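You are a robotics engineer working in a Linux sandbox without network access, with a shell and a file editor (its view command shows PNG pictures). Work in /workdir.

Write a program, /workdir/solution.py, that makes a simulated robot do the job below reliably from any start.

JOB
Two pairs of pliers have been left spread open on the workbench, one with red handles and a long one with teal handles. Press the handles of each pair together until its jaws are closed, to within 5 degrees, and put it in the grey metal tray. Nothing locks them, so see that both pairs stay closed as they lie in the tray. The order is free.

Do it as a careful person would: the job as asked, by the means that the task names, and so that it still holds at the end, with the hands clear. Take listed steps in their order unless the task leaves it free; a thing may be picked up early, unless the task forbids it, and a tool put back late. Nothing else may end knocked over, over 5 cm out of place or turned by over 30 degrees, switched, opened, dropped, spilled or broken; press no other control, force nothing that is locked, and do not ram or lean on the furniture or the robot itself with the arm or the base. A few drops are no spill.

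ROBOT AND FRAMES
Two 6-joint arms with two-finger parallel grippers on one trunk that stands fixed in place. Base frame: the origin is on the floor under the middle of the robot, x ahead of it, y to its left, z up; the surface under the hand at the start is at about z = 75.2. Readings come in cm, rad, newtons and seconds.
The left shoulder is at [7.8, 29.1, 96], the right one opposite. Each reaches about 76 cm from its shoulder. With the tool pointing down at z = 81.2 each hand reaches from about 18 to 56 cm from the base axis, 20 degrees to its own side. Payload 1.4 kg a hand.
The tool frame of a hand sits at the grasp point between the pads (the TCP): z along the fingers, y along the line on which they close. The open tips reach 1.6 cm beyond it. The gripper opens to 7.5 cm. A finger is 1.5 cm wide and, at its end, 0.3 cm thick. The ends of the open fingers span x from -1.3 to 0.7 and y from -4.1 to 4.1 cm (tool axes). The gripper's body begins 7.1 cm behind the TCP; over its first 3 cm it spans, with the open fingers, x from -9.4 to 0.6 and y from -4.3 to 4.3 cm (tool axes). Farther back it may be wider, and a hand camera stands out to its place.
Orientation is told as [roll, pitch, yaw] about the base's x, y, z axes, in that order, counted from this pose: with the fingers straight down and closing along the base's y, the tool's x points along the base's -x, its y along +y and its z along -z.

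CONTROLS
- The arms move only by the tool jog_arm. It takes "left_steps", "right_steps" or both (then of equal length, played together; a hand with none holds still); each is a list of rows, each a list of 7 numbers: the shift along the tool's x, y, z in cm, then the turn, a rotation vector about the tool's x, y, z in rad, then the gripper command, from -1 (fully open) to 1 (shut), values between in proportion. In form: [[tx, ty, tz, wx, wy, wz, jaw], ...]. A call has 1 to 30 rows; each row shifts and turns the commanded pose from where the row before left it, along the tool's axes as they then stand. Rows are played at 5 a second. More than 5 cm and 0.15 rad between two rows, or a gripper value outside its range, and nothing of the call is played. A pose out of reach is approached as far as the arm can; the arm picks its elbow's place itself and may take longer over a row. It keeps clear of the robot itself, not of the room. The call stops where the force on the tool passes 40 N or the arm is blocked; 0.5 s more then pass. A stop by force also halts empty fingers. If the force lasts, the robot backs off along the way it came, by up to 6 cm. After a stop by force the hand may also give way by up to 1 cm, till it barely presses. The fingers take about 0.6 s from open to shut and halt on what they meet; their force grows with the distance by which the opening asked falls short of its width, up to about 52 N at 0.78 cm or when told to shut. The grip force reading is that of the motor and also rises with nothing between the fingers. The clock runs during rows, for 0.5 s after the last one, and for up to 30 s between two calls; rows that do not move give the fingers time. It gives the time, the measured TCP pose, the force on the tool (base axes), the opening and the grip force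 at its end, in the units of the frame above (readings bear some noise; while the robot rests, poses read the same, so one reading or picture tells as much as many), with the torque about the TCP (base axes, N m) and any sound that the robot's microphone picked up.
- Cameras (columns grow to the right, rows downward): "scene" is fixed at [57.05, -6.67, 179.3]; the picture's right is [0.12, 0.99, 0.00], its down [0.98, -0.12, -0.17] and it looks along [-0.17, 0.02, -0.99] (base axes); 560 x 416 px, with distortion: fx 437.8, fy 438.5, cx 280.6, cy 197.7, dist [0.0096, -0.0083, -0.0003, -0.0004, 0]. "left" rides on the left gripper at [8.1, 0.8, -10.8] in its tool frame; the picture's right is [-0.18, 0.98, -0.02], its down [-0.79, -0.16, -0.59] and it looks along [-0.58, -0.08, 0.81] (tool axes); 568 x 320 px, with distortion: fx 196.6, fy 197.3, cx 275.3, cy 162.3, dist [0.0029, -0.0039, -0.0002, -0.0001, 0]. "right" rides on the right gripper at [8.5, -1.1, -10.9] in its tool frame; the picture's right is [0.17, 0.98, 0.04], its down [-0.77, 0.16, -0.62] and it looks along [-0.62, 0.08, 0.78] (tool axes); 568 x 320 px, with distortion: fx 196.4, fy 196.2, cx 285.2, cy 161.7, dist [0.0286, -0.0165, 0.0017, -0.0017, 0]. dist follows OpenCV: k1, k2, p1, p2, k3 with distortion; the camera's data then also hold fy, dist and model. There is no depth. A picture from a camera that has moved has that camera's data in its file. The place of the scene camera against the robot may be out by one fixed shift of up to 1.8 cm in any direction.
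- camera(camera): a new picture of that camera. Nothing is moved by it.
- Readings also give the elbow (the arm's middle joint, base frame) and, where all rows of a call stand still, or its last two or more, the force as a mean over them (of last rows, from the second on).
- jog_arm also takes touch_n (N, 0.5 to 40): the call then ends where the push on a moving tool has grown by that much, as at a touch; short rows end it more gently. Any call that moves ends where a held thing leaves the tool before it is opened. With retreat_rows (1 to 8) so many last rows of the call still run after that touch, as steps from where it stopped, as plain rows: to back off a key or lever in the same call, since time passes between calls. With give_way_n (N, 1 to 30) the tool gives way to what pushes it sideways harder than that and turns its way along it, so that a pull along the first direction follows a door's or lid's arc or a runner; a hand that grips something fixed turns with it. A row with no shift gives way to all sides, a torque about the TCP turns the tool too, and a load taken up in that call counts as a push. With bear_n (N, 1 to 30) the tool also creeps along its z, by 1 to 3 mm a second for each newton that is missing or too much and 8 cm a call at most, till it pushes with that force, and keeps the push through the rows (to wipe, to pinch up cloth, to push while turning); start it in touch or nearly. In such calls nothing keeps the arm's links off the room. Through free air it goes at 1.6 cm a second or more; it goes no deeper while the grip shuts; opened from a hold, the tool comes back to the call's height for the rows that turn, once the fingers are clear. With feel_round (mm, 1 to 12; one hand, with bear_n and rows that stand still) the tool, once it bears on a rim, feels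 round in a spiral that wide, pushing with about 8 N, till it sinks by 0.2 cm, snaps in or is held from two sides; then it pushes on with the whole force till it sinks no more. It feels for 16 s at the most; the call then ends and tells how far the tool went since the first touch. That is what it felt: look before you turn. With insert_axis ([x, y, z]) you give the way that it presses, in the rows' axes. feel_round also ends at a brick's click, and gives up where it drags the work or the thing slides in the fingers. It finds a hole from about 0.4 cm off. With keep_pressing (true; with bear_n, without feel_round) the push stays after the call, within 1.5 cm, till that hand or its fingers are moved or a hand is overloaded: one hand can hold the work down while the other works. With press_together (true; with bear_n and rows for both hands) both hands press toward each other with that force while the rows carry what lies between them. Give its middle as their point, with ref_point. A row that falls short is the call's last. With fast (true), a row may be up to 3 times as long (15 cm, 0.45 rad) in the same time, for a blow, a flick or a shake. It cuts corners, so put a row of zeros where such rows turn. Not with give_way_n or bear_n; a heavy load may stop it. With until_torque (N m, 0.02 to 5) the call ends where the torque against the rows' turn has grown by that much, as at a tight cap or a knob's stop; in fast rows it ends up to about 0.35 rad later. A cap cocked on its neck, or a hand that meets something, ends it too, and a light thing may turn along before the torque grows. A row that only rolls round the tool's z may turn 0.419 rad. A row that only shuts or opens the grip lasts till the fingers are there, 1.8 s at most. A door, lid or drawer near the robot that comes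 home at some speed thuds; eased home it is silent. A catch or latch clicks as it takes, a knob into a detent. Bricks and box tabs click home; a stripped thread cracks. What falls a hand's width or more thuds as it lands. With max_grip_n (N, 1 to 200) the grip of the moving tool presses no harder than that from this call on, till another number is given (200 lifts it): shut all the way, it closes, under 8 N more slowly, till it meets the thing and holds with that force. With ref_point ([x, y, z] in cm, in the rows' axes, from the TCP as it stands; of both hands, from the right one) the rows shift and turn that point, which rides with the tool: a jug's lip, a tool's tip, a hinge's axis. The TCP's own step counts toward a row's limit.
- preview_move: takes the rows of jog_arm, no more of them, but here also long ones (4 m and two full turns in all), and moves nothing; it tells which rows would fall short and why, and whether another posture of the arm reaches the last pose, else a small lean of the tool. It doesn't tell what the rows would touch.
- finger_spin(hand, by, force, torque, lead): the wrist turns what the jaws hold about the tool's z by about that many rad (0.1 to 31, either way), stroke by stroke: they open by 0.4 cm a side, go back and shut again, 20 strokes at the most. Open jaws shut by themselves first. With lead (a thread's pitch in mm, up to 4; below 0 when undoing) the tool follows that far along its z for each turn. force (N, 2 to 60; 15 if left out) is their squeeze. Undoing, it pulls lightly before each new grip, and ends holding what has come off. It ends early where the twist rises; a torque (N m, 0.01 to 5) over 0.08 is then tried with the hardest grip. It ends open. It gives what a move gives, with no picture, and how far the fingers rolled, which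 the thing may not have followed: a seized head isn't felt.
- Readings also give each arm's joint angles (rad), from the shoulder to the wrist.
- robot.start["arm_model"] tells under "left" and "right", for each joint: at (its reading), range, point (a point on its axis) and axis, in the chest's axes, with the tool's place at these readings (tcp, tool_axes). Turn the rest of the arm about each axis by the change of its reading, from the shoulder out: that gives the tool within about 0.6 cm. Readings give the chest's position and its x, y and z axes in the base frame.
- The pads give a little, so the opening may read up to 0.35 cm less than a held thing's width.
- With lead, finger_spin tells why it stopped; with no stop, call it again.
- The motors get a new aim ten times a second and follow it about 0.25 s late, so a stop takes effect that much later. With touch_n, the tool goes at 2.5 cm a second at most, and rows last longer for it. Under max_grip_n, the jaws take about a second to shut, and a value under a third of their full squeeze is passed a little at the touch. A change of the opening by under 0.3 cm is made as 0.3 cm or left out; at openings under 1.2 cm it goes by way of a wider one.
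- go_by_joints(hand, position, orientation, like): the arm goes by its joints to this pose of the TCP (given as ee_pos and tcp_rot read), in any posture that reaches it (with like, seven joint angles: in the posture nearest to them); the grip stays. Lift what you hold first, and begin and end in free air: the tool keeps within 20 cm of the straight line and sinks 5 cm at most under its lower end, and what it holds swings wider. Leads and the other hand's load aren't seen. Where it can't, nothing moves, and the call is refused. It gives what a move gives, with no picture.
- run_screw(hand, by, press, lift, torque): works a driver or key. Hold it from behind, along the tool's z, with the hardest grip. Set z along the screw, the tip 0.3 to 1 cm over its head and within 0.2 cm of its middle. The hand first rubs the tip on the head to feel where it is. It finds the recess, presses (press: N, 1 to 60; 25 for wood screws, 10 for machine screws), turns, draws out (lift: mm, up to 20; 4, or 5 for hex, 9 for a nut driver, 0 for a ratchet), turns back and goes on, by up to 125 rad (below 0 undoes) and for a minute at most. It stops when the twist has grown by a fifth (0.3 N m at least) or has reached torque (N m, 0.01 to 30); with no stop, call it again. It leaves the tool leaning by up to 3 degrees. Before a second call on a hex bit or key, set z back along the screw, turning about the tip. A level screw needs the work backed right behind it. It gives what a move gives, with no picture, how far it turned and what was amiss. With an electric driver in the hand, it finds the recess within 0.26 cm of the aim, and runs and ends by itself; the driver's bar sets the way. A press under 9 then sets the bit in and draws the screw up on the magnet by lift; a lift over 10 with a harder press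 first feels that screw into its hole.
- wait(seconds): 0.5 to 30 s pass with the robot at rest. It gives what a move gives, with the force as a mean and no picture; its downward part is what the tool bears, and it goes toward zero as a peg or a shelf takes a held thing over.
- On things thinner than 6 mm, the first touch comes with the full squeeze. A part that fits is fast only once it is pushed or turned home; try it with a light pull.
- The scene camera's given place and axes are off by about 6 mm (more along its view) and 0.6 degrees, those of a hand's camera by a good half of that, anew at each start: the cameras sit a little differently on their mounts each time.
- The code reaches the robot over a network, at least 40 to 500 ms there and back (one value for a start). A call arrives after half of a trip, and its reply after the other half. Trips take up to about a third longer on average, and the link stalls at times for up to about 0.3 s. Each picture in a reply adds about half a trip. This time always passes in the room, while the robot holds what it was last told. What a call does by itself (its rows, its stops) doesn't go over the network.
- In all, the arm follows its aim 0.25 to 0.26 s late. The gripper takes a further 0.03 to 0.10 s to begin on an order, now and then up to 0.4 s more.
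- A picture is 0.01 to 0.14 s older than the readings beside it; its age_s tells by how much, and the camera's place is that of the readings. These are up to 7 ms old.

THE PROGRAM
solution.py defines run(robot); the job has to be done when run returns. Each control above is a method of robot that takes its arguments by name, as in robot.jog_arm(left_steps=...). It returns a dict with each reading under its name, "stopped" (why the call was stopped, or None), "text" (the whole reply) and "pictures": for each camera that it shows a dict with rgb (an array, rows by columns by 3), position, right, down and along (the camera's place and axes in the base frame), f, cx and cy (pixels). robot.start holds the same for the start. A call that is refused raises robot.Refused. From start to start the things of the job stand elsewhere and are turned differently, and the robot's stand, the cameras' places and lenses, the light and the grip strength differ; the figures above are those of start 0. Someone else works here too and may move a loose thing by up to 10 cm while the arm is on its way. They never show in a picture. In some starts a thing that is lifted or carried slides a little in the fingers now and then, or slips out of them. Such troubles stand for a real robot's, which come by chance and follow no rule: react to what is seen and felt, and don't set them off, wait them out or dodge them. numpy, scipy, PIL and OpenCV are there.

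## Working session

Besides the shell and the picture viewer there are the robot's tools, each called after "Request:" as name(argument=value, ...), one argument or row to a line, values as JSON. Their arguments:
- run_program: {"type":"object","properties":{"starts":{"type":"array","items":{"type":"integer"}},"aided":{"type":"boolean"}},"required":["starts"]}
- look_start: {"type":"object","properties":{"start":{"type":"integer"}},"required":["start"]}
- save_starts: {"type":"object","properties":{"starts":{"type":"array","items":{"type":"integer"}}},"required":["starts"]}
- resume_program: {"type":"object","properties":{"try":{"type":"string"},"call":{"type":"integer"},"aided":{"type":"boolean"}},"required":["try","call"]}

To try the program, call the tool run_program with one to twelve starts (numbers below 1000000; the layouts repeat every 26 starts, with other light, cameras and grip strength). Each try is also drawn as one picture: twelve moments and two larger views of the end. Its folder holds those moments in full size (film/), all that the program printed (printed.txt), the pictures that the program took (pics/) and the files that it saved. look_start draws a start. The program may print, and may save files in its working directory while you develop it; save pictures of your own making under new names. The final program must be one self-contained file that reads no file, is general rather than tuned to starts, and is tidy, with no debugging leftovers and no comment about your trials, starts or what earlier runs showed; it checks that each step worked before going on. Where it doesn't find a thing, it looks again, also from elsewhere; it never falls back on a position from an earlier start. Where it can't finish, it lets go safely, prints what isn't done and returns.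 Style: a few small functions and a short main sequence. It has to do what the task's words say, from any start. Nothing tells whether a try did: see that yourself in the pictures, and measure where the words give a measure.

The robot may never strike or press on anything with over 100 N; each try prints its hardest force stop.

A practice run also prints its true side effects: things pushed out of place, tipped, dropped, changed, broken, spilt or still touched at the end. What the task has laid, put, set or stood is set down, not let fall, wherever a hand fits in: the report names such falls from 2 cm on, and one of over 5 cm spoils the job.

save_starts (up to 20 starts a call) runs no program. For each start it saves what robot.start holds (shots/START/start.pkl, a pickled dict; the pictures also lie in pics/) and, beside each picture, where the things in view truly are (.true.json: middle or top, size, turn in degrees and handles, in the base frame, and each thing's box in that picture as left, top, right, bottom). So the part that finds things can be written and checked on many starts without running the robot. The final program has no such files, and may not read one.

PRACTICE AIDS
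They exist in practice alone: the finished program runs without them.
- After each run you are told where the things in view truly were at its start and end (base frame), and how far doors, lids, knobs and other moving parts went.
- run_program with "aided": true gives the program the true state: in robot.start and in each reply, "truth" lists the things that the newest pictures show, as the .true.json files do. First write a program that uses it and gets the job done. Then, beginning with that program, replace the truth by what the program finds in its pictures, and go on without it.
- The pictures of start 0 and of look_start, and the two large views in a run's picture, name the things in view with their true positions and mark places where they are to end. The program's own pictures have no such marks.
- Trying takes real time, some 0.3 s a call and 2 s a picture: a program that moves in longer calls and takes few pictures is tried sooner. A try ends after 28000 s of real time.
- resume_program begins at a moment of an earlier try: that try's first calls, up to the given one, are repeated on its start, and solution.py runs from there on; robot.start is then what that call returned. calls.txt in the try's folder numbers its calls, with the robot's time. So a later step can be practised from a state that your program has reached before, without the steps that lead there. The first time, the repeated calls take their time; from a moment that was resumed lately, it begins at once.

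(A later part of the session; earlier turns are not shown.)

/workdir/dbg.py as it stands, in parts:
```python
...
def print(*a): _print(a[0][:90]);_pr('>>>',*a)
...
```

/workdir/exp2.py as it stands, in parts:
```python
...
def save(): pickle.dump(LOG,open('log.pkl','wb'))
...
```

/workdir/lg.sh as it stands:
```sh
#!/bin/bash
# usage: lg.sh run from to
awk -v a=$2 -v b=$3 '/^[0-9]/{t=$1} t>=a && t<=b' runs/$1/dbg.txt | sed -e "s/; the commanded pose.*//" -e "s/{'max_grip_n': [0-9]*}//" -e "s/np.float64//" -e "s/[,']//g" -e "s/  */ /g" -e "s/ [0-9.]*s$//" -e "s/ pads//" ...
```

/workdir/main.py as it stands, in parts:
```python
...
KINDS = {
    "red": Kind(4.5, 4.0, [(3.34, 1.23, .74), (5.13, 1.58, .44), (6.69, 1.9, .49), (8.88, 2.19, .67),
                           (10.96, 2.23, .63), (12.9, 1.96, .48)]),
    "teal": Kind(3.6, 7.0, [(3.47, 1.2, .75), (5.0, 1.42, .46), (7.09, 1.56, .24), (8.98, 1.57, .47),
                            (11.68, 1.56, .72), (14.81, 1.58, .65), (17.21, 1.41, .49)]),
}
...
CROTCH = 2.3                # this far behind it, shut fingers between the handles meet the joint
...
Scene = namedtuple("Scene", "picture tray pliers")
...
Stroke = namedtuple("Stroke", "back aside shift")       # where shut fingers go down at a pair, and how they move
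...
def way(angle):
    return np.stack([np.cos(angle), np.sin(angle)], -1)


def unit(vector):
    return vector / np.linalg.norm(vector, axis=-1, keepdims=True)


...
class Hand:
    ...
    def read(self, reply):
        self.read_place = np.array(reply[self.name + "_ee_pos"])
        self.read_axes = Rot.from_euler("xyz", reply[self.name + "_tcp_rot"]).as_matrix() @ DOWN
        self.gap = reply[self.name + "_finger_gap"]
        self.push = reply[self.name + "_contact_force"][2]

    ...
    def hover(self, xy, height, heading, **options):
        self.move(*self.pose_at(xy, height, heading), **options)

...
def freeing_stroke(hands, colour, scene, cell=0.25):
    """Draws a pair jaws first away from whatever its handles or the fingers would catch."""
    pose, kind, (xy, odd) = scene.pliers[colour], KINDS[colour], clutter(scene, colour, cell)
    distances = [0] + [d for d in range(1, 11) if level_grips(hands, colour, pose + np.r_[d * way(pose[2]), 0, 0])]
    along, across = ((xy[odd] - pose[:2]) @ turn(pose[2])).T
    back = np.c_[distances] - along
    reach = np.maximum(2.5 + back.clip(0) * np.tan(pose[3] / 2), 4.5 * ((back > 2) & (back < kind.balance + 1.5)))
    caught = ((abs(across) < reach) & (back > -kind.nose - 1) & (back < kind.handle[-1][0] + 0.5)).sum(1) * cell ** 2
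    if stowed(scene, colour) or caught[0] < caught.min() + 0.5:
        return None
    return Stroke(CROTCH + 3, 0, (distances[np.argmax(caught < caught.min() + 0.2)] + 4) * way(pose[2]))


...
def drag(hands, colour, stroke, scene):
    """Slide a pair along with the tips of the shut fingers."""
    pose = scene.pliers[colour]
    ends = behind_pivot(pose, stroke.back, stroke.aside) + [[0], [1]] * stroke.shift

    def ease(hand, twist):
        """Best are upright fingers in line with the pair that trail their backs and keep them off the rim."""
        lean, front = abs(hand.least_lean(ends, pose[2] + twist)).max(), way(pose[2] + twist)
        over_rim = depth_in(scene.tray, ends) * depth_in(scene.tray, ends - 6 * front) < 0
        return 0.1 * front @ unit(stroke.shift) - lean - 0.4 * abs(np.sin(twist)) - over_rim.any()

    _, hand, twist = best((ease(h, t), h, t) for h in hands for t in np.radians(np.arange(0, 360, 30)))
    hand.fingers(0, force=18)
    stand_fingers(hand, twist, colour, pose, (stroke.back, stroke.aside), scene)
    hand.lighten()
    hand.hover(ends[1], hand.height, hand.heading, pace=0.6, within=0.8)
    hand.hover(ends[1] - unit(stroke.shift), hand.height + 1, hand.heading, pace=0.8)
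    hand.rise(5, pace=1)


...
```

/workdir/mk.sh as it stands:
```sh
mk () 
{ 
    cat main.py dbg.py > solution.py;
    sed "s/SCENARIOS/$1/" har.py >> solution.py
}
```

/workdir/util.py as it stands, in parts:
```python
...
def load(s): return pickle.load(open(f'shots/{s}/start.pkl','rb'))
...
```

```bash
cd /workdir && python3 - <<'EOF'
s=open('main.py').read()
s=s.replace('''    return Stroke(CROTCH + 3, 0, (distances[np.argmax(caught < caught.min() + 0.2)] + 4) * way(pose[2]))
''','''    free = np.array(distances)[caught < caught.min() + 0.2]
    return Stroke(CROTCH + 3, 0, (free[free <= free[0] + 3].max() + 4) * way(pose[2]))
''')
s=s.replace('''    hand.hover(ends[1] - unit(stroke.shift), hand.height + 1, hand.heading, pace=0.8)
''','''    hand.hover(hand.xy - unit(stroke.shift), hand.height + 1, hand.heading, pace=0.8)
''')
open('main.py','w').write(s)
EOF
cat har.py; cat runs/016_start*/solution.py | grep -n "^_SC\|SCEN" | head -3; ls -d runs/016*
```

```text
# ---- practice harness: stage a mishap once
import os as _os
_SC=SCENARIOS
_deliver=deliver;_plan=plan;_S={}
def plan(hands,colour,scene):
    _S['c']=colour;return _plan(hands,colour,scene)
def deliver(hand,twist,spot,scene):
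    key=round(hand.robot.start['left_ee_pos'][0],1),round(hand.robot.start['right_ee_pos'][1],1)
    n=_S.setdefault('n',int(_os.getcwd().split('start')[-1]) if 'start' in _os.getcwd() else None)
    if n is None: _pr('CWD',_os.getcwd(),key); n=int(abs(hand.robot.start['pictures']['scene']['f'])*1000)
    c,what=_SC[n%len(_SC)]
    if _S.get('done') or c!=_S['c'] or depth_in(scene.tray,spot.xy)<0: return _deliver(hand,twist,spot,scene)
    _S['done']=1;_print('STAGED',c,what);_pr('>>> STAGED',c,what)
    hd=spot.yaw+twist
    if isinstance(what,str):
        _deliver(hand,twist,spot,scene)
        pose=sight(hand,c,np.r_[spot.xy+KINDS[c].balance*way(spot.yaw),spot.yaw,0],scene)
        hand.fingers(0);stand_fingers(hand,twist,c,pose,(8,0),scene)
        hand.fingers(float(what));hand.fingers(0);hand.rise(6)
    else:
        path=np.linspace(hand.xy,spot.xy,200);d=depth_in(scene.tray,path)
        xy=path[np.argmax(d>what)] if (d>what).any() else spot.xy
        carry(hand,xy,hd,scene);hand.rise(8.5);hand.fingers(OPEN);hand.fingers(0)
    raise Mishap('staged')
859:_SC=[('red',-1.5),('teal',0),('red',1),('teal',1),('red','6'),('teal','4')]
1739:_SC=[('red',-1.5),('teal',0),('red',1),('teal',1),('red','6'),('teal','4')]
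2619:_SC=[('red',-1.5),('teal',0),('red',1),('teal',1),('red','6'),('teal','4')]
runs/016_start22
runs/016_start38
runs/016_start45
runs/016_start47
```

```bash
cd /workdir && source mk.sh && mk "[('red',-1.5),('teal',0),('red',1),('teal',1),('red','6'),('teal','4')]" && python3 -c "import solution"
```

```text
(no output)
```

Request:
run_program(
  starts=[1,47,30,42,27,54],
  aided=true,
)

```text
start 1: the program ran to its end; ended at 307 s after 172 calls; force stops 0; side effects: screwdriver long was pushed out of place; picture: runs/020_start1/film.png
truly, at the start (base frame, cm): combination pliers handle middle [35.6, 16.8, 76.2], turned to 32.0 degrees (shut 0.0, open 32.0); combination pliers middle [31.7, 15.0, 76.2], turned 98.0 degrees; copper scrap tray top [61.4, -5.8, 75.7], turned 81.0 degrees; long pliers handle middle [35.7, -10.1, 76.2], turned to 32.0 degrees (shut 0.0, open 32.0); long pliers middle [31.2, -12.3, 76.2], turned 91.0 degrees; bent washer's raised half middle [52.6, 28.3, 75.7], turned to 0.0 degrees (shut 0.0, open 30.0); bent washer middle [52.6, 29.6, 75.7], turned 91.0 degrees; long screwdriver middle [41.4, -32.3, 76.5], turned 83.0 degrees; tied copper hank middle [22.8, -40.9, 76.6], turned 58.0 degrees; steel hammer middle [40.3, 37.0, 76.8], turned 34.0 degrees; copper scrap tray middle [61.4, -5.8, 78.2], turned 81.0 degrees; tied copper hank middle [63.0, 25.2, 76.6], turned 55.0 degrees
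truly, at the end (base frame, cm): combination pliers handle middle [63.5, -10.2, 76.5], turned to 0.1 degrees (shut 0.0, open 32.0); combination pliers middle [61.7, -10.4, 76.5], turned 91.0 degrees; copper scrap tray top [61.4, -5.8, 75.7], turned 81.0 degrees; long pliers handle middle [55.0, -6.9, 76.5], turned to -0.0 degrees (shut 0.0, open 32.0); long pliers middle [56.1, -7.7, 76.5], turned 81.0 degrees; tied copper hank middle [22.8, -40.9, 76.6], turned 58.0 degrees; long screwdriver middle [33.3, -30.9, 76.5], turned 79.0 degrees; steel hammer middle [40.3, 37.0, 76.8], turned 34.0 degrees; scrap scale tare button middle [52.2, -45.7, 77.4], slid to -0.0 (shut 0.0, open 0.2)
truly, parts that move: combination pliers handle turns from 0 (shut) to 32 (open) degrees: 32 at the start, -0 to 32 on the way, 0.1 at the end; long pliers handle turns from 0 (shut) to 32 (open) degrees: 32 at the start, -0 to 32 on the way, -0 at the end; bent washer's raised half turns from 0 (shut) to 30 (open) degrees: 0 at the start, 0 to 0 on the way, 0 at the end; scrap scale tare button slides from 0 (shut) to 2 (open) mm: -0 at the start, -0 to -0 on the way, -0 at the end
STAGED teal 0
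Looking again: staged.
Both pairs of pliers lie closed in the tray.

start 47: the program ran to its end; ended at 237 s after 130 calls; force stops 0; side effects: none; picture: runs/020_start47/film.png
truly, at the start (base frame, cm): combination pliers handle middle [38.1, 9.8, 74.8], turned to 32.0 degrees (shut 0.0, open 32.0); combination pliers middle [33.9, 9.4, 74.8], turned 77.0 degrees; copper scrap tray top [62.6, -15.9, 74.4], turned 84.0 degrees; long pliers handle middle [35.4, -17.8, 74.8], turned to 32.0 degrees (shut 0.0, open 32.0); long pliers middle [30.6, -19.2, 74.8], turned 81.0 degrees; steel hammer middle [44.1, 34.2, 75.7], turned 71.0 degrees; bearing housing middle [51.6, 63.5, 77.5], turned 121.0 degrees; long screwdriver middle [42.4, -34.2, 75.2], turned 79.0 degrees; copper scrap tray middle [62.6, -15.9, 76.9], turned 84.0 degrees; tied copper hank middle [18.4, -41.4, 75.3], turned 132.0 degrees; bent washer middle [51.4, 24.5, 74.3], turned 80.0 degrees; bent washer's raised half middle [51.1, 23.1, 74.3], turned to 0.0 degrees (shut 0.0, open 30.0); small stator middle [70.3, 45.9, 81.8], turned 80.0 degrees; torn cardboard middle [70.4, 45.4, 74.3], turned 80.0 degrees; tied copper hank middle [55.6, 14.4, 75.3], turned 166.0 degrees; scrap scale tare button middle [56.9, -52.6, 76.0], slid to -0.0 (shut 0.0, open 0.2)
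truly, at the end (base frame, cm): combination pliers handle middle [67.8, -20.8, 75.1], turned to 0.0 degrees (shut 0.0, open 32.0); combination pliers middle [66.1, -21.3, 75.1], turned 104.0 degrees; copper scrap tray top [62.6, -15.9, 74.4], turned 84.0 degrees; long pliers handle middle [59.0, -17.9, 75.1], turned to -0.0 degrees (shut 0.0, open 32.0); long pliers middle [57.6, -17.9, 75.1], turned 61.0 degrees; tied copper hank middle [18.4, -41.4, 75.3], turned 132.0 degrees; long screwdriver middle [42.4, -34.2, 75.2], turned 79.0 degrees; steel hammer middle [44.1, 34.2, 75.7], turned 71.0 degrees; bearing housing middle [51.6, 63.5, 77.5], turned 121.0 degrees
truly, parts that move: combination pliers handle turns from 0 (shut) to 32 (open) degrees: 32 at the start, -0 to 32 on the way, 0 at the end; long pliers handle turns from 0 (shut) to 32 (open) degrees: 32 at the start, -0 to 32 on the way, -0 at the end; bent washer's raised half turns from 0 (shut) to 30 (open) degrees: 0 at the start, 0 to 0 on the way, 0 at the end; scrap scale tare button slides from 0 (shut) to 2 (open) mm: -0 at the start, -0 to -0 on the way, -0 at the end
STAGED teal 4
Looking again: staged.
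Both pairs of pliers lie closed in the tray.

start 30: the program ran to its end; ended at 337 s after 161 calls; force stops 0; side effects: none; picture: runs/020_start30/film.png
truly, at the start (base frame, cm): combination pliers handle middle [41.0, 11.0, 75.7], turned to 32.0 degrees (shut 0.0, open 32.0); combination pliers middle [37.6, 8.4, 75.7], turned 109.0 degrees; copper scrap tray top [65.3, -9.6, 75.2], turned 91.0 degrees; long pliers handle middle [40.1, -15.9, 75.7], turned to 32.0 degrees (shut 0.0, open 32.0); long pliers middle [35.9, -18.6, 75.7], turned 98.0 degrees; steel hammer middle [50.2, 38.4, 76.4], turned 49.0 degrees; tied copper hank middle [32.0, -42.3, 76.1], turned 81.0 degrees; bent washer middle [55.1, 31.8, 75.2], turned 96.0 degrees; bent washer's raised half middle [55.3, 30.4, 75.2], turned to 0.0 degrees (shut 0.0, open 30.0); copper scrap tray middle [65.3, -9.6, 77.7], turned 91.0 degrees; bearing housing middle [53.4, 70.0, 78.5], turned 67.0 degrees; long screwdriver middle [50.0, -39.8, 76.0], turned 95.0 degrees
truly, at the end (base frame, cm): combination pliers handle middle [63.7, -14.2, 76.0], turned to 0.0 degrees (shut 0.0, open 32.0); combination pliers middle [65.5, -14.3, 76.0], turned 91.0 degrees; copper scrap tray top [65.3, -9.6, 75.2], turned 91.0 degrees; long pliers handle middle [58.4, -11.2, 76.0], turned to 0.0 degrees (shut 0.0, open 32.0); long pliers middle [57.2, -11.9, 76.0], turned 91.0 degrees; tied copper hank middle [32.0, -42.3, 76.1], turned 81.0 degrees; long screwdriver middle [50.0, -39.8, 76.0], turned 95.0 degrees
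truly, parts that move: combination pliers handle turns from 0 (shut) to 32 (open) degrees: 32 at the start, 0 to 32 on the way, 0 at the end; long pliers handle turns from 0 (shut) to 32 (open) degrees: 32 at the start, 0 to 32 on the way, 0 at the end; bent washer's raised half turns from 0 (shut) to 30 (open) degrees: 0 at the start, 0 to 0 on the way, 0 at the end
Looking again: the red pliers are no longer where they were.
Looking again: stopped in row 6 (left hand): the held thing left the tool; the commanded p
Looking again: stopped in row 5 (left hand): the held thing left the tool; the commanded p
STAGED red -1.5
Looking again: staged.
Both pairs of pliers lie closed in the tray.

start 42: the program ran to its end; ended at 235 s after 139 calls; force stops 0; side effects: none; picture: runs/020_start42/film.png
truly, at the start (base frame, cm): combination pliers handle middle [35.6, 11.2, 75.4], turned to 32.0 degrees (shut 0.0, open 32.0); combination pliers middle [31.8, 9.2, 75.4], turned 99.0 degrees; copper scrap tray top [63.5, -12.0, 74.9], turned 88.0 degrees; long pliers handle middle [35.5, -16.5, 75.4], turned to 32.0 degrees (shut 0.0, open 32.0); long pliers middle [30.7, -17.9, 75.4], turned 82.0 degrees; tied copper hank middle [18.1, -42.5, 75.8], turned 94.0 degrees; long screwdriver middle [39.4, -38.8, 75.7], turned 109.0 degrees; copper scrap tray middle [63.5, -12.0, 77.2], turned 88.0 degrees; bent washer's raised half middle [53.4, 23.6, 74.9], turned to 0.0 degrees (shut 0.0, open 30.0); tied copper hank middle [62.1, 18.1, 75.8], turned 76.0 degrees; long steel drift middle [76.3, -16.5, 80.2], turned 88.0 degrees
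truly, at the end (base frame, cm): combination pliers handle middle [63.8, -16.4, 75.6], turned to 0.0 degrees (shut 0.0, open 32.0); combination pliers middle [62.0, -16.5, 75.6], turned 88.0 degrees; copper scrap tray top [63.5, -12.0, 74.9], turned 88.0 degrees; long pliers handle middle [56.4, -15.1, 75.6], turned to 0.0 degrees (shut 0.0, open 32.0); long pliers middle [55.2, -15.6, 75.6], turned 86.0 degrees; tied copper hank middle [18.1, -42.5, 75.8], turned 94.0 degrees; long screwdriver middle [39.4, -38.8, 75.7], turned 109.0 degrees; steel hammer middle [48.1, 31.7, 76.2], turned 47.0 degrees; bearing housing middle [49.7, 69.9, 78.2], turned 29.0 degrees; scrap scale tare button middle [56.4, -56.4, 76.6], slid to -0.0 (shut 0.0, open 0.2)
truly, parts that move: combination pliers handle turns from 0 (shut) to 32 (open) degrees: 32 at the start, -0 to 32 on the way, 0 at the end; long pliers handle turns from 0 (shut) to 32 (open) degrees: 32 at the start, -0 to 32 on the way, 0 at the end; bent washer's raised half turns from 0 (shut) to 30 (open) degrees: 0 at the start, 0 to 0 on the way, 0 at the end; scrap scale tare button slides from 0 (shut) to 2 (open) mm: -0 at the start, -0 to -0 on the way, -0 at the end
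STAGED red -1.5
Looking again: staged.
Both pairs of pliers lie closed in the tray.

start 27: the program ran to its end; ended at 294 s after 152 calls; force stops 0; side effects: pliers long was dropped, not set down; long pliers was let fall 7 cm into its place; picture: runs/020_start27/film.png
truly, at the start (base frame, cm): combination pliers handle middle [35.6, 16.8, 76.2], turned to 32.0 degrees (shut 0.0, open 32.0); combination pliers middle [31.7, 15.0, 76.2], turned 98.0 degrees; copper scrap tray top [61.4, -5.8, 75.7], turned 81.0 degrees; long pliers handle middle [35.7, -10.1, 76.2], turned to 32.0 degrees (shut 0.0, open 32.0); long pliers middle [31.2, -12.3, 76.2], turned 91.0 degrees; bent washer's raised half middle [52.6, 28.3, 75.7], turned to 0.0 degrees (shut 0.0, open 30.0); bent washer middle [52.6, 29.6, 75.7], turned 91.0 degrees; steel hammer middle [40.3, 37.0, 76.8], turned 34.0 degrees; tied copper hank middle [63.0, 25.2, 76.6], turned 55.0 degrees; copper scrap tray middle [61.4, -5.8, 78.2], turned 81.0 degrees; long screwdriver middle [41.4, -32.3, 76.5], turned 83.0 degrees; tied copper hank middle [22.8, -40.9, 76.6], turned 58.0 degrees; scrap scale tare button middle [52.2, -45.7, 77.4], slid to -0.0 (shut 0.0, open 0.2); scrap scale middle [60.1, -39.3, 76.3], turned -84.0 degrees
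truly, at the end (base frame, cm): combination pliers handle middle [65.0, -9.2, 76.5], turned to -0.0 degrees (shut 0.0, open 32.0); combination pliers middle [63.2, -9.3, 76.5], turned 90.0 degrees; copper scrap tray top [61.4, -5.8, 75.7], turned 81.0 degrees; long pliers handle middle [54.2, -8.1, 76.5], turned to 0.5 degrees (shut 0.0, open 32.0); long pliers middle [53.0, -8.9, 76.5], turned 94.0 degrees; tied copper hank middle [22.8, -40.9, 76.6], turned 58.0 degrees; long screwdriver middle [41.4, -32.3, 76.5], turned 83.0 degrees; steel hammer middle [40.3, 37.0, 76.8], turned 34.0 degrees; scrap scale tare button middle [52.2, -45.7, 77.4], slid to -0.0 (shut 0.0, open 0.2)
truly, parts that move: combination pliers handle turns from 0 (shut) to 32 (open) degrees: 32 at the start, -0 to 32 on the way, -0 at the end; long pliers handle turns from 0 (shut) to 32 (open) degrees: 32 at the start, -0 to 32 on the way, 0.5 at the end; bent washer's raised half turns from 0 (shut) to 30 (open) degrees: 0 at the start, 0 to 0 on the way, 0 at the end; scrap scale tare button slides from 0 (shut) to 2 (open) mm: -0 at the start, -0 to -0 on the way, -0 at the end
Looking again: stopped in row 3 (right hand): the held thing left the tool; the commanded 
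Looking again: the red pliers are no longer where they were.
Looking again: stopped in row 2 (left hand): the held thing left the tool; the commanded p
STAGED teal 1
Looking again: staged.
Both pairs of pliers lie closed in the tray.

start 54: the program ran to its end; ended at 227 s after 107 calls; force stops 0; side effects: none; picture: runs/020_start54/film.png
truly, at the start (base frame, cm): combination pliers handle middle [36.3, 9.2, 74.8], turned to 32.0 degrees (shut 0.0, open 32.0); combination pliers middle [32.3, 7.7, 74.8], turned 92.0 degrees; copper scrap tray top [64.3, -9.3, 74.3], turned 97.0 degrees; long pliers handle middle [38.0, -15.5, 74.8], turned to 32.0 degrees (shut 0.0, open 32.0); long pliers middle [34.3, -18.9, 74.8], turned 107.0 degrees; tied copper hank middle [24.2, -43.8, 75.1], turned 124.0 degrees; long screwdriver middle [49.6, -33.8, 75.1], turned 94.0 degrees; bent washer's raised half middle [47.1, 23.9, 74.3], turned to 0.0 degrees (shut 0.0, open 30.0); bent washer middle [47.2, 25.3, 74.3], turned 89.0 degrees; steel hammer middle [38.0, 29.0, 75.4], turned 98.0 degrees; copper scrap tray middle [64.3, -9.3, 76.8], turned 97.0 degrees; tied copper hank middle [55.8, 20.1, 75.1], turned 89.0 degrees
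truly, at the end (base frame, cm): combination pliers handle middle [65.5, -12.9, 75.1], turned to 0.0 degrees (shut 0.0, open 32.0); combination pliers middle [67.2, -12.5, 75.1], turned 107.0 degrees; copper scrap tray top [64.3, -9.3, 74.3], turned 97.0 degrees; long pliers handle middle [59.5, -13.0, 75.1], turned to -0.0 degrees (shut 0.0, open 32.0); long pliers middle [58.6, -14.0, 75.1], turned 107.0 degrees; tied copper hank middle [24.2, -43.8, 75.1], turned 124.0 degrees; steel hammer middle [38.0, 29.0, 75.4], turned 98.0 degrees; bearing housing middle [41.1, 67.8, 77.9], turned 134.0 degrees; long screwdriver middle [49.6, -33.8, 75.1], turned 94.0 degrees
truly, parts that move: combination pliers handle turns from 0 (shut) to 32 (open) degrees: 32 at the start, -0 to 32 on the way, 0 at the end; long pliers handle turns from 0 (shut) to 32 (open) degrees: 32 at the start, -0 to 32 on the way, -0 at the end; bent washer's raised half turns from 0 (shut) to 30 (open) degrees: 0 at the start, 0 to 0 on the way, 0 at the end; scrap scale tare button slides from 0 (shut) to 2 (open) mm: -0 at the start, -0 to -0 on the way, -0 at the end
STAGED red -1.5
Looking again: staged.
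Looking again: stopped in row 6 (right hand): the held thing left the tool; the commanded 
Both pairs of pliers lie closed in the tray.
```

```bash
cd /workdir && ./lg.sh 020_start1 100 999 | grep -v "pose_error\|PIC\| fit" | grep -v " R 1 \| L 1 " | cut -c1-150
```

```text
100.0 R 4 [ 62.93 -10.48] h 5.21 [-89.9 18.4 0.4] gap 5.42 0.0 F [7.7 2.2 -1.1] 
101.4 R 4 [ 62.96 -10.63] h 12.92 [-89.8 24. 0. ] gap 5.42 0.0 F [12.5 4.2 1.7] 
105.5 R 16 [ 18.37 -49.85] h 23.35 [-0. -0.1 -1.1] gap 7.5 0.0 F [4.5 -3.1 2.7] 
 tray_unmoved True
 find_pliers (([62.43 -7.17 89.97 -0. ]) 0.95)
 find_pliers (([ 31.09 -5.93 105.74 32.32]) 0.94)
 freeing_stroke Stroke(back=5.3 aside=0 shift=([-2.17 7.7 ]))
115.1 L 3 [17.92 49.87] h 23.44 [-0. -0.2 -0.6] gap 0.01 0.0 F [0.4 -0.9 -0.4] 
119.2 L 17 [ 33.4 -10.96] h 8.17 [-73.5 9.9 -0.6] gap 0.01 0.1 F [-6.7 13.8 -1.3] 
121.4 L 4 [ 32.51 -11.39] h 3.34 [-74.3 0.9 -0.5] gap 0.01 0.1 F [-1.5 1.1 2.0] 
123.3 L 2 [ 32.44 -11.07] h 2.14 [-74.1 0.1 0.2] gap 0.01 0.0 F [-6.7 9.8 1.1] 
125.0 L 5 [ 32.52 -11.1 ] h 0.16 [-73.9 -0.1 0.2] gap 0.01 0.1 F [-0.5 -0.8 4.3] 
126.1 L 2 [ 32.51 -11.13] h 0.15 [-73.8 0.1 -0.1] gap 0.01 0.0 F [4.2 -7.2 6.4] 
134.1 L 14 [30.66 -4.73] h 0.22 [-74. -0.4 -2.4] gap 0.0 0.1 F [5.3 -8.7 -0.8] 
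135.4 L 3 [30.23 -3.01] h 0.19 [-73.8 -0.2 0.5] gap 0.0 0.1 F [3.1 -7.2 0.0] 
136.5 L 2 [30.08 -2.86] h 1.08 [-73.7 -0.4 1.9] gap 0.01 0.2 F [-2.6 3.2 0.1] 
138.0 L 4 [30.12 -2.69] h 4.59 [-73.5 0.2 0.8] gap 0.01 0.1 F [0.7 -1.2 -0.8] 
139.5 L 4 [30.09 -2.59] h 12.79 [-73.6 0.3 0.5] gap 0.01 0.0 F [-2.3 4.7 -3.2] 
143.0 L 14 [18.16 49.91] h 22.72 [-0. -0.7 -0.6] gap 7.48 0.1 F [-3.1 -4.7 -4.8] 
 tray_unmoved True
 find_pliers (([62.43 -7.16 89.97 -0.01]) 0.94)
 find_pliers (([ 29.71 -1.01 109.15 31.81]) 0.94)
 plan (teal R 3 11.9 ([55.89 -8.92]) 90)
152.3 R 14 [30.57 -4.27] h 8.57 [108.7 -0.2 -0.2] gap 7.5 0.0 F [-0.2 -0.2 -0.9] 
154.6 R 5 [30.74 -4.1 ] h 2.76 [109.6 0.2 0.4] gap 7.5 0.1 F [-2.3 -2.4 0.2] 
158.8 R 5 [30.84 -4.08] h 0.58 [109. -0.2 -0.2] gap 7.5 0.0 F [0.8 1.4 5.8] 
159.8 R 2 [30.8 -4.07] h 0.50 [109. -0.2 -0.1] gap 7.5 0.1 F [-1.7 -1.7 12.1] 
164.5 R 3 [30.78 -4.08] h 0.50 [108.8 -0. 0.2] gap 3.91 14.8 F [-3.8 -2.4 11.4] 
166.7 R 3 [32.26 -3.37] h 0.55 [109.2 -3.6 0.3] gap 7.48 0.0 F [-0.4 -0.7 11.6] 
167.8 R 2 [30.73 -4.15] h 1.42 [109.2 3.4 0. ] gap 7.5 0.2 F [-5.1 -3.5 1.4] 
168.8 R 2 [31.85 -3.52] h 2.41 [109.1 1.6 0. ] gap 7.5 0.2 F [-2.4 -2.0 -1.3] 
170.2 R 3 [31.64 -7. ] h 2.81 [103.4 -0. -0.2] gap 7.5 0.1 F [5.1 5.3 -2.4] 
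174.3 R 5 [31.86 -7.13] h 0.53 [102.8 -0.5 -0.1] gap 7.5 0.0 F [0.8 0.2 7.2] 
175.4 R 2 [31.81 -7.11] h 0.49 [102.8 -0.4 0. ] gap 7.5 0.1 F [-2.1 -3.1 11.9] 
180.9 R 3 [31.66 -7.15] h 0.49 [102.7 0.1 0.1] gap 3.63 14.6 F [-1.2 0.1 11.7] 
182.8 R 3 [31.72 -7.16] h 0.61 [102.7 -0. 0.2] gap 3.58 52.9 F [-1.6 1.6 11.4] 
>>> STAGED teal 0
184.7 R 6 [30.91 -7.89] h 4.91 [102.7 2.3 1.1] gap 3.58 52.6 F [-2.1 -1.2 -6.3] 
186.0 R 3 [31.78 -7.06] h 8.65 [102.7 0.4 -0.4] gap 3.58 52.7 F [2.2 3.6 -6.3] 
188.1 R 7 [48.91 -8.07] h 9.38 [90.2 -2.5 -1.1] gap 3.58 52.5 F [-13.6 -8.4 -5.5] 
189.8 R 2 [48.79 -8.53] h 6.92 [90. 0.3 0.2] gap 3.58 52.9 F [-15.1 -8.7 -4.5] 
190.9 R 2 [48.74 -8.47] h 8.04 [89.9 0.5 0.2] gap 3.58 53.1 F [-5.7 -3.1 -5.2] 
193.0 R 3 [48.59 -8.34] h 7.45 [90.1 1. 0.1] gap 7.48 0.1 F [-0.9 -1.0 -0.5] 
194.7 R 3 [48.6 -8.48] h 7.72 [90. 1. 0.2] gap 0.0 41.4 F [0.1 0.7 -1.0] 
>>> Looking again: staged.
196.0 R 3 [49.12 -8.66] h 14.05 [90.1 -5.7 0.1] gap 0.0 41.9 F [-2.6 -1.4 -0.9] 
199.6 R 14 [ 17.89 -49.76] h 23.11 [-0.4 0.1 -0.5] gap 7.5 0.1 F [-0.4 1.8 -0.8] 
 tray_unmoved True
 find_pliers (([62.43 -7.18 89.98 -0.01]) 0.95)
 find_pliers (([45.81 -1.83 75.93 6.77]) 0.94)
 Ring_stroke Stroke(back=8.0 aside=0 shift=([-6.97 3.25]))
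209.4 R 3 [ 17.91 -49.74] h 23.10 [-0.4 0.2 -0.5] gap 0.07 0.1 F [-2.3 1.9 -2.1] 
212.7 R 13 [43.82 -9.65] h 8.68 [75.6 -0.6 -0.5] gap 0.07 0.0 F [-9.3 -6.2 -0.4] 
214.9 R 4 [44.2 -9.5] h 2.95 [76.1 -0.2 0.1] gap 0.07 0.1 F [-5.3 -4.1 1.0] 
218.2 R 5 [43.85 -9.36] h 0.42 [76.2 0.1 -0.2] gap 0.07 0.3 F [-0.9 -0.9 5.1] 
219.2 R 2 [43.83 -9.33] h 0.34 [75.9 0. -0.1] gap 0.07 0.5 F [-7.9 -5.6 8.0] 
227.9 R 13 [38.03 -6.7 ] h 0.53 [75.5 -1.6 0.4] gap 0.06 0.1 F [5.7 1.9 1.1] 
229.0 R 2 [36.88 -6.22] h 0.54 [75.9 -0.4 -0.1] gap 0.06 0.0 F [4.0 1.7 1.1] 
230.1 R 2 [36.43 -6.49] h 0.99 [76.3 1.8 0.4] gap 0.06 0.1 F [-1.6 -0.6 -1.6] 
231.8 R 5 [36.37 -6.48] h 4.65 [76.1 1. 0. ] gap 0.07 0.1 F [1.0 -0.7 -2.3] 
233.2 R 4 [36.3 -6.52] h 13.06 [76.2 0.5 -0. ] gap 0.07 0.0 F [-0.6 -1.6 -2.3] 
236.3 R 12 [ 17.98 -49.72] h 22.99 [-0.1 0.3 -1.4] gap 7.5 0.1 F [-2.2 4.2 -3.3] 
 tray_unmoved True
 find_pliers (([62.43 -7.16 89.99 -0. ]) 0.94)
 find_pliers (([41.5 -0.03 71.18 32.41]) 0.95)
 plan (teal R 3 18.6 ([54.91 -8.74]) 80)
246.6 R 14 [40.5 -3.46] h 8.58 [70.7 -0.2 -0.5] gap 7.5 0.0 F [-0.7 -1.3 -1.2] 
248.8 R 4 [40.7 -3.01] h 3.02 [71. 0.1 -0.4] gap 7.5 0.0 F [-0.9 -0.6 2.2] 
251.9 R 4 [40.46 -3.09] h 0.40 [71. 0.3 0.1] gap 7.49 0.1 F [-1.6 -2.5 5.1] 
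253.0 R 2 [40.48 -3.1 ] h 0.41 [71. -0. 0.1] gap 7.5 0.1 F [6.2 5.0 7.8] 
257.1 R 3 [40.15 -3.04] h 0.37 [70.8 0.3 0.1] gap 3.85 14.0 F [-2.8 -1.8 6.2] 
259.7 R 3 [40. -2.9] h 0.52 [71.2 0.5 0.3] gap 7.5 0.1 F [-0.5 0.3 0.8] 
260.8 R 2 [39.84 -3.09] h 0.66 [71.3 0.1 1.1] gap 7.5 0.0 F [7.2 6.5 -3.0] 
261.9 R 2 [39.88 -3.09] h 3.32 [71.2 -0.2 0.6] gap 7.5 0.1 F [-1.2 -1.9 -3.0] 
263.2 R 3 [39.27 -5.75] h 3.10 [72.9 -0.5 -0.2] gap 7.5 0.1 F [7.1 6.0 -1.4] 
268.3 R 5 [39.24 -6.05] h 0.40 [73.1 -0.2 -0.4] gap 7.5 0.1 F [-1.5 1.0 3.7] 
269.4 R 2 [39.14 -5.89] h 0.34 [73.2 0.2 0.3] gap 7.5 0.0 F [-1.5 -1.8 8.4] 
273.9 R 3 [39.06 -5.87] h 0.33 [72.9 0.4 0.4] gap 3.63 15.1 F [1.2 0.4 9.0] 
275.9 R 3 [39.14 -5.83] h 0.50 [73.1 0.3 0.7] gap 3.58 52.6 F [-0.7 0.5 9.1] 
277.8 R 6 [38.47 -6.37] h 4.50 [73.3 1.6 1.7] gap 3.58 52.8 F [1.9 1.7 -4.9] 
279.1 R 3 [39.06 -5.77] h 8.53 [73. 0.6 0.5] gap 3.58 53.3 F [-0.9 -0.4 -6.2] 
281.1 R 7 [54.25 -8.35] h 9.44 [ 79.6 -17. -1.2] gap 3.58 52.7 F [-13.0 -7.3 -5.9] 
283.7 R 2 [54.8 -8.97] h 6.68 [ 79.7 -17.6 0.2] gap 3.58 52.3 F [-8.7 -5.4 -4.1] 
 tray_unmoved True
285.3 R 4 [55.52 -8.69] h 2.86 [ 80.1 -17. 0.3] gap 3.58 53.3 F [3.4 1.9 -2.9] 
289.8 R 6 [55.34 -8.58] h 1.13 [ 79.8 -15.4 -0.7] gap 3.58 52.1 F [-10.0 -4.7 -2.6] 
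291.1 R 3 [55.3 -8.55] h 0.74 [ 79.9 -14.8 -0.5] gap 3.58 53.1 F [-6.7 -2.8 1.3] 
292.4 R 3 [55.29 -8.57] h 0.69 [ 79.9 -14.7 -0.4] gap 3.58 51.6 F [-2.6 -0.4 3.5] 
293.5 R 2 [55.24 -8.56] h 0.61 [ 79.9 -15. -0.4] gap 3.58 52.3 F [-6.8 -3.7 5.5] 
295.8 R 3 [55.42 -8.39] h 0.80 [ 80. -15.6 -0.6] gap 3.98 0.2 F [-0.9 0.5 -0.8] 
297.3 R 3 [55.55 -8.39] h 0.76 [ 80. -15.9 -0.5] gap 5.08 0.0 F [-0.3 -0.4 -0.5] 
299.2 R 6 [55.05 -9.03] h 1.35 [ 80.1 -15.4 1.1] gap 5.08 0.1 F [1.5 0.3 -2.6] 
301.0 R 5 [55.59 -8.53] h 5.43 [ 80.1 -18.3 0. ] gap 5.08 0.0 F [12.8 7.2 -1.3] 
302.6 R 4 [55.76 -8.47] h 13.00 [ 80.2 -24. -0.1] gap 5.08 0.1 F [12.5 8.3 0.5] 
306.2 R 15 [ 17.8 -49.89] h 23.08 [-0.1 0.1 -0.6] gap 7.48 0.0 F [-2.1 4.4 -2.0] 
 tray_unmoved True
 find_pliers (([62.43 -7.17 90.02 -0.05]) 0.95)
 find_pliers (([56.9 -1.85 80.27 0.22]) 0.93)
>>> Both pairs of pliers lie closed in the tray.
```

View /workdir/runs/020_start1/film.png

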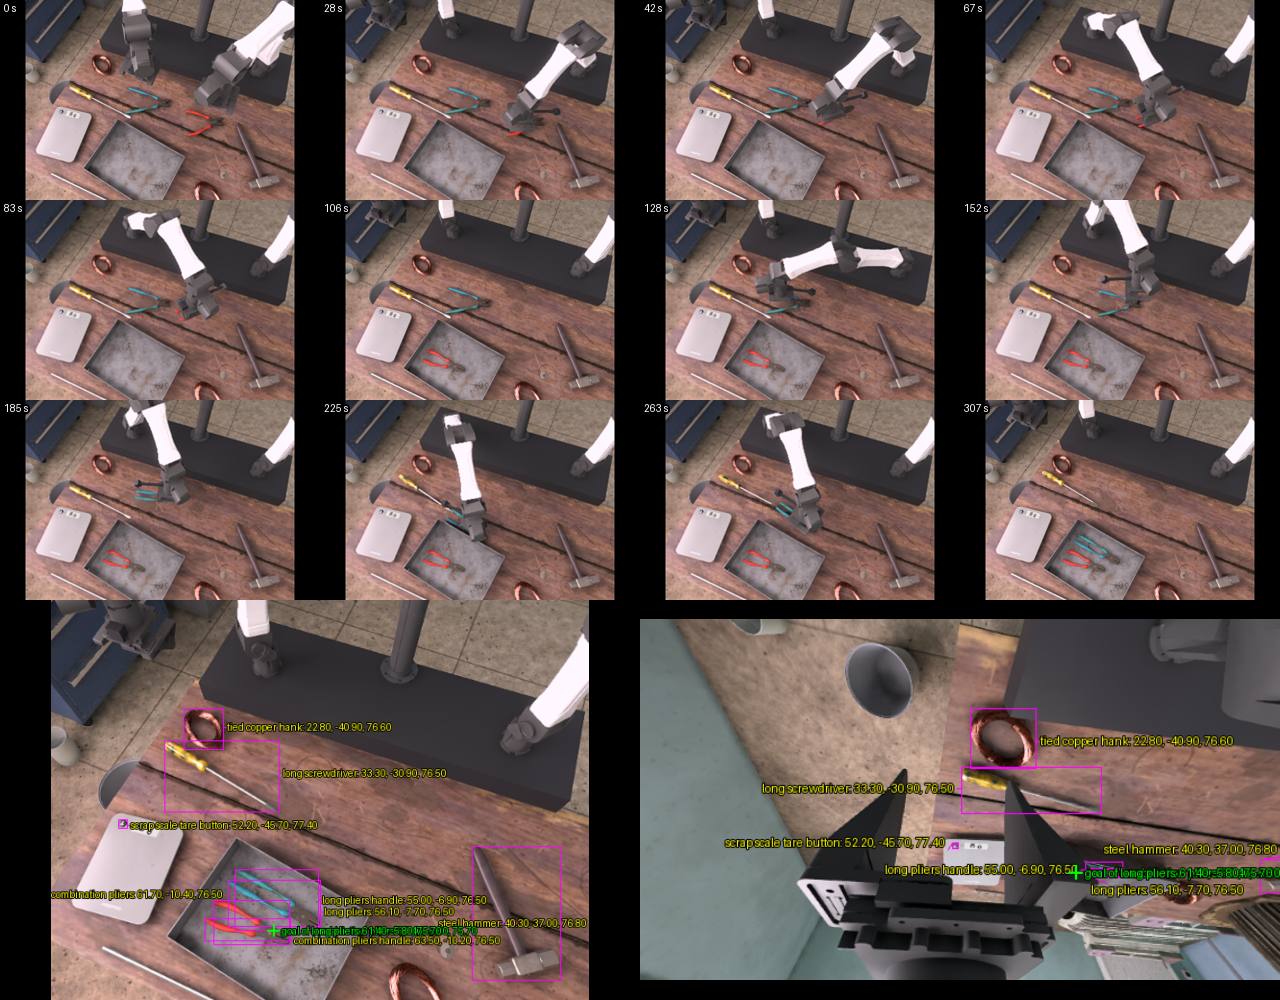

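```bash
cd /workdir && ls runs/020_start1/pics | grep scene.png && python3 -c "
from PIL import Image
import glob
f=sorted(glob.glob('runs/020_start1/pics/*scene.png'))[-4:]
m=Image.new('RGB',(1120,832))
for i,p in enumerate(f): m.paste(Image.open(p),(560*(i%2),416*(i//2)))
m.save('m1.png')
"; ./lg.sh 020_start27 0 999 | grep -v "pose_error\| fit" | grep -B5 -A5 "held thing" | cut -c1-190
```

```text
000_scene.png
004_scene.png
024_scene.png
036_scene.png
069_scene.png
094_scene.png
132_scene.png
155_scene.png
202_scene.png
76.2 R 2 [33.9 9.23] h 0.11 [-48.1 -0.4 0.2] gap 7.48 0.1 F [-4.8 -5.5 6.4] 
80.2 R 3 [34.03 9.5 ] h 0.11 [-47.8 0.1 0.8] gap 3.96 14.9 F [-0.7 -0.1 6.7] 
 PIC R (comb [30.2 13.0 76.1] -0.0 ) (comb [32.8 9.1 76.2] 132.0 0) (long [31.4 -5.2 76.1] 32.0 ) (long [31.2 -12.3 76.2] 91.0 0)
82.2 R 3 [33.97 9.5 ] h 0.17 [-47.7 0.1 1. ] gap 3.92 52.0 F [0.6 0.6 6.0] 
84.1 R 6 [33.64 8.38] h 4.36 [-48.1 -3. -1.3] gap 3.92 51.6 F [-0.3 0.1 -5.2] 
>>> Looking again: stopped in row 3 (R hand): the held thing L the tool
87.0 R 2 [34.18 9.78] h 12.97 [-47.9 0.4 -0. ] gap 0.0 39.0 F [-5.9 -6.6 -2.6] 
90.9 R 16 [ 18.23 -49.9 ] h 23.51 [-0.3 -0.4 -0.2] gap 7.48 0.1 F [-2.6 3.2 -4.1] 
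 PIC scene (comb [30.7 13.6 76.1] -0.0 ) (comb [33.4 9.7 76.2] 134.0 0) (long [31.4 -5.2 76.1] 32.0 ) (long [31.2 -12.3 76.2] 91.0 0)
 tray_unmoved True
 find_pliers (([ 31.82 13.04 133.46 -0.69]) 0.82)
--
128.5 L 2 [32.12 16.07] h -0.05 [-77.2 0.2 0.4] gap 7.52 0.1 F [0.6 0.1 11.0] 
133.2 L 3 [32.01 16.1 ] h -0.05 [-76.8 0.1 0.3] gap 3.96 14.9 F [-0.1 -1.9 11.3] 
 PIC L (comb [29.9 20.7 76.1] -0.0 ) (comb [30.3 16.0 76.2] 103.0 0) (long [31.4 -5.2 76.1] 32.0 ) (long [31.2 -12.3 76.2] 91.0 0)
135.3 L 3 [31.99 16.06] h 0.05 [-77.1 0.2 0.5] gap 3.92 52.2 F [0.1 -0.9 10.8] 
136.6 L 3 [31.42 16.54] h 2.51 [-77. -1. 1.] gap 3.92 52.4 F [3.0 -2.1 -6.6] 
>>> Looking again: stopped in row 2 (left hand): the held thing L the tool
139.9 L 4 [32.13 16.08] h 12.48 [-77.3 -0.5 0.6] gap 0.0 41.9 F [-1.5 0.8 -4.0] 
142.8 L 11 [18.09 49.68] h 23.03 [ 0.2 -0.2 -0.2] gap 7.52 0.0 F [-0.3 -0.6 -1.7] 
 PIC scene (comb [30.3 21.1 76.1] -0.0 ) (comb [30.7 16.4 76.2] 104.0 0) (long [31.4 -5.2 76.1] 32.0 ) (long [31.2 -12.3 76.2] 91.0 0)
 tray_unmoved True
 find_pliers (([ 31.44 20.54 103.75 -0.62]) 0.94)
```

View /workdir/m1.png

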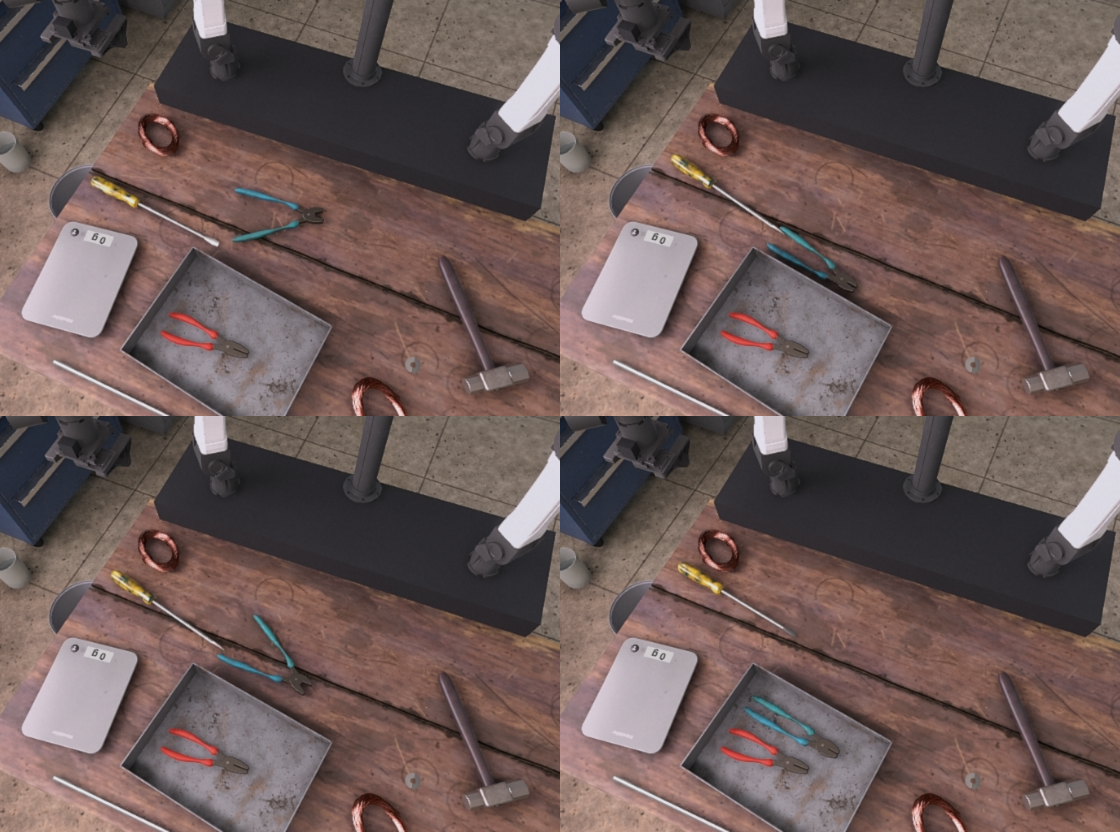

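```bash
cd /workdir && cat t8.py | head -40; python3 -c "
import pickle
c=pickle.load(open('cache2.pkl','rb')); print(type(c),len(c)); k=list(c)[0]; print(k,c[k])"; nproc
```

```text
import pickle,numpy as np,util,cv2,sys
from main import *
res={r[0]:r for r in pickle.load(open('cache2.pkl','rb'))}
tiles=[]
for s in map(int,sys.argv[1:]):
    _,f,pl,hs,t=res[s];pic=util.load(s)['pictures']['scene'];im=pic['rgb'].copy();t=f.thing
    c=t.centre+(np.array([[1,1],[1,-1],[-1,-1],[-1,1]])*t.half)@turn(t.angle).T
    cv2.polylines(im,[np.int32(project(pic,np.c_[c,np.full(4,BENCH+RIM)]))],True,(0,255,0),1)
    for k,p in pl.items():
        for u in project(pic,beads(k,p.thing)[0][::6]): cv2.circle(im,tuple(map(int,u)),1,(255,255,0),-1)
    cv2.putText(im,f'{s} {f.quality:.2f} '+' '.join('%.2f'%p.quality for p in pl.values()),(5,20),0,.6,(0,255,0),2)
    tiles.append(cv2.resize(im,(448,333)))
cv2.imwrite('a.png',np.vstack([np.hstack(tiles[i:i+3]) for i in range(0,len(tiles),3)])[...,::-1])
<class 'list'> 106
2Traceback (most recent call last):
  File "<string>", line 3, in <module>
    c=pickle.load(open('cache2.pkl','rb')); print(type(c),len(c)); k=list(c)[0]; print(k,c[k])
                                                                                         ~^^^
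TypeError: list indices must be integers or slices, not tuple
```

```bash
cd /workdir && cat > t9.py <<'EOF'
import pickle,numpy as np,util,sys,main
from main import *
import types
src=open('main.py').read().replace("kind.handle[-1][0] + 0.5)).sum(1)","kind.handle[-1][0] + 1.5)).sum(1)")
m2=types.ModuleType('m2'); exec(src,m2.__dict__)
res={r[0]:r for r in pickle.load(open('cache2.pkl','rb'))}
def mk(name):
    h=Hand.__new__(Hand); h.name=name;h.side=1 if name=='left' else -1;h.root=np.array([6.,30.*h.side,96.]);h.error=np.zeros(6);h.gap=7.5;return h
hands=mk('right'),mk('left')
out={}
for s in sorted(res):
    _,f,pl,hs,t=res[s];pic=util.load(s)['pictures']['scene']
    sc=Scene(pic,f.thing,{k:p.thing for k,p in pl.items()})
    L=lambda st:'-' if st is None else '%d'%round(np.linalg.norm(st.shift)-4)
    out.setdefault(s%26,[]).append(' '.join(c[0]+L(freeing_stroke(hands,c,sc))+'/'+L(m2.freeing_stroke(hands,c,sc)) for c in KINDS))
for k,v in sorted(out.items()): print(k,' | '.join(v))
EOF
time python3 t9.py
```

```text
0 r-/- t8/9 | r-/- t1/1 | r-/- t7/8 | r-/- t7/8 | r-/- t9/10
1 r-/- t4/7 | r-/- t10/10 | r-/- t3/3 | r5/5 t4/10 | r-/- t-/8
2 r-/- t7/8 | r-/2 t1/2 | r-/- t5/6 | r-/- t9/10
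3 r-/- t-/- | r-/- t-/5 | r9/9 t-/- | r-/- t1/2
4 r-/5 t4/6 | r-/- t4/6 | r-/5 t2/3 | r-/5 t-/3 | r-/- t4/6
5 r-/- t-/- | r-/- t10/10 | r-/- t7/8 | r-/- t9/9
6 r-/- t-/1 | r-/- t2/10 | r-/- t-/- | r-/- t4/5
7 r-/- t-/- | r-/- t-/- | r-/- t-/- | r-/- t-/-
8 r-/- t-/- | r-/- t3/4 | r-/- t-/- | r4/5 t3/3
9 r-/- t4/4 | r-/- t5/6 | r-/- t9/10 | r-/- t-/-
10 r-/- t10/10 | r-/- t5/6 | r-/- t5/6 | r-/- t5/6
11 r-/- t6/7 | r-/- t5/6 | r-/- t10/10 | r-/- t6/7
12 r-/- t6/7 | r-/- t3/4 | r-/- t9/10 | r-/- t6/7
13 r-/- t9/10 | r-/- t-/- | r-/- t-/-
14 r-/- t9/9 | r-/- t-/3 | r-/- t-/3 | r-/- t-/3
15 r10/10 t10/10 | r-/- t10/10 | r-/- t7/8 | r-/- t8/8
16 r-/- t6/7 | r-/- t6/7 | r-/- t6/7 | r-/- t9/10
17 r-/- t7/8 | r-/2 t4/5 | r-/- t7/8 | r-/- t7/8
18 r-/- t-/- | r-/- t7/8 | r-/- t7/8 | r-/- t4/5
19 r-/- t4/4 | r-/- t7/8 | r-/- t3/3 | r-/- t10/10
20 r-/- t2/2 | r-/- t10/10 | r-/- t6/7 | r-/- t2/3
21 r10/10 t2/3 | r-/- t-/6 | r-/- t-/- | r-/- t9/9
22 r-/- t10/10 | r-/- t-/- | r-/- t8/8 | r-/- t10/10
23 r-/4 t-/- | r-/- t10/10 | r-/- t-/4 | r-/- t-/-
24 r-/- t1/2 | r-/- t-/- | r-/- t-/- | r-/- t-/-
25 r-/- t-/6 | r-/- t-/7 | r-/- t9/10 | r-/- t-/5
real	2m22.780s
user	2m4.604s
sys	0m17.795s
```

```bash
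cd /workdir && cat t5.py | head -20; cat util.py; ls runs/*/pics/00[345]_scene.png | wc -l
```

```text
import sys,glob,main,util,numpy as np
from main import *
np.set_printoptions(precision=2,suppress=True,linewidth=200)
_f=main.fit_tray
def f(pic,c,a):
    r=_f(pic,c,a);t=r[1]
    print('   ',c,round(np.degrees(a)),round(r[0],2),t.centre,round(np.degrees(t.angle),1),t.half,np.array([find_wall(pic,c,t.angle+k*np.pi/2,TRAY[k%2],TRAY[1-k%2]-4)[0] for k in range(4)]));return r
main.fit_tray=f
for p in sys.argv[1:]:
    print(p);print(find_tray(util.loadpic(p)))
import pickle,json,os,cv2,numpy as np
def load(s): return pickle.load(open(f'shots/{s}/start.pkl','rb'))
def truth(s):
    out={}
    for c in ('scene','left','right'):
        f=f'shots/{s}/pics/000_{c}.true.json'
        if not os.path.exists(f): return None
        for t in json.load(open(f))['things']:
            n=t['name']+('_top' if 'top' in t else '')
            out.setdefault(n,t)
    return out
def project(p,P):
    d=np.asarray(P,float)-p['position']
    z=d@np.asarray(p['along']); x=d@np.asarray(p['right'])/z; y=d@np.asarray(p['down'])/z
    k1,k2,p1,p2,k3=p['dist']; r=x*x+y*y; g=1+k1*r+k2*r*r+k3*r**3
    return np.stack([p['f']*(x*g+2*p1*x*y+p2*(r+2*x*x))+p['cx'],p['fy']*(y*g+p1*(r+2*y*y)+2*p2*x*y)+p['cy']],-1)
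def rect(p,o,yaw,xr,yr,res):
    a=np.arange(xr[0],xr[1],res); b=np.arange(yr[1],yr[0],-res)
    A,B=np.meshgrid(a,b); c,s=np.cos(yaw),np.sin(yaw)
    P=np.stack([o[0]+c*A-s*B,o[1]+s*A+c*B,o[2]+0*A],-1)
    uv=project(p,P).astype(np.float32)
    return cv2.remap(p['rgb'],uv[...,0],uv[...,1],cv2.INTER_CUBIC)
def loadpic(f):
    p=json.load(open(f.replace('.png','.json')))
    for k in('position','right','down','along','dist'): p[k]=np.array(p[k],float)
    p['rgb']=cv2.imread(f)[...,::-1].copy(); return p
55
```

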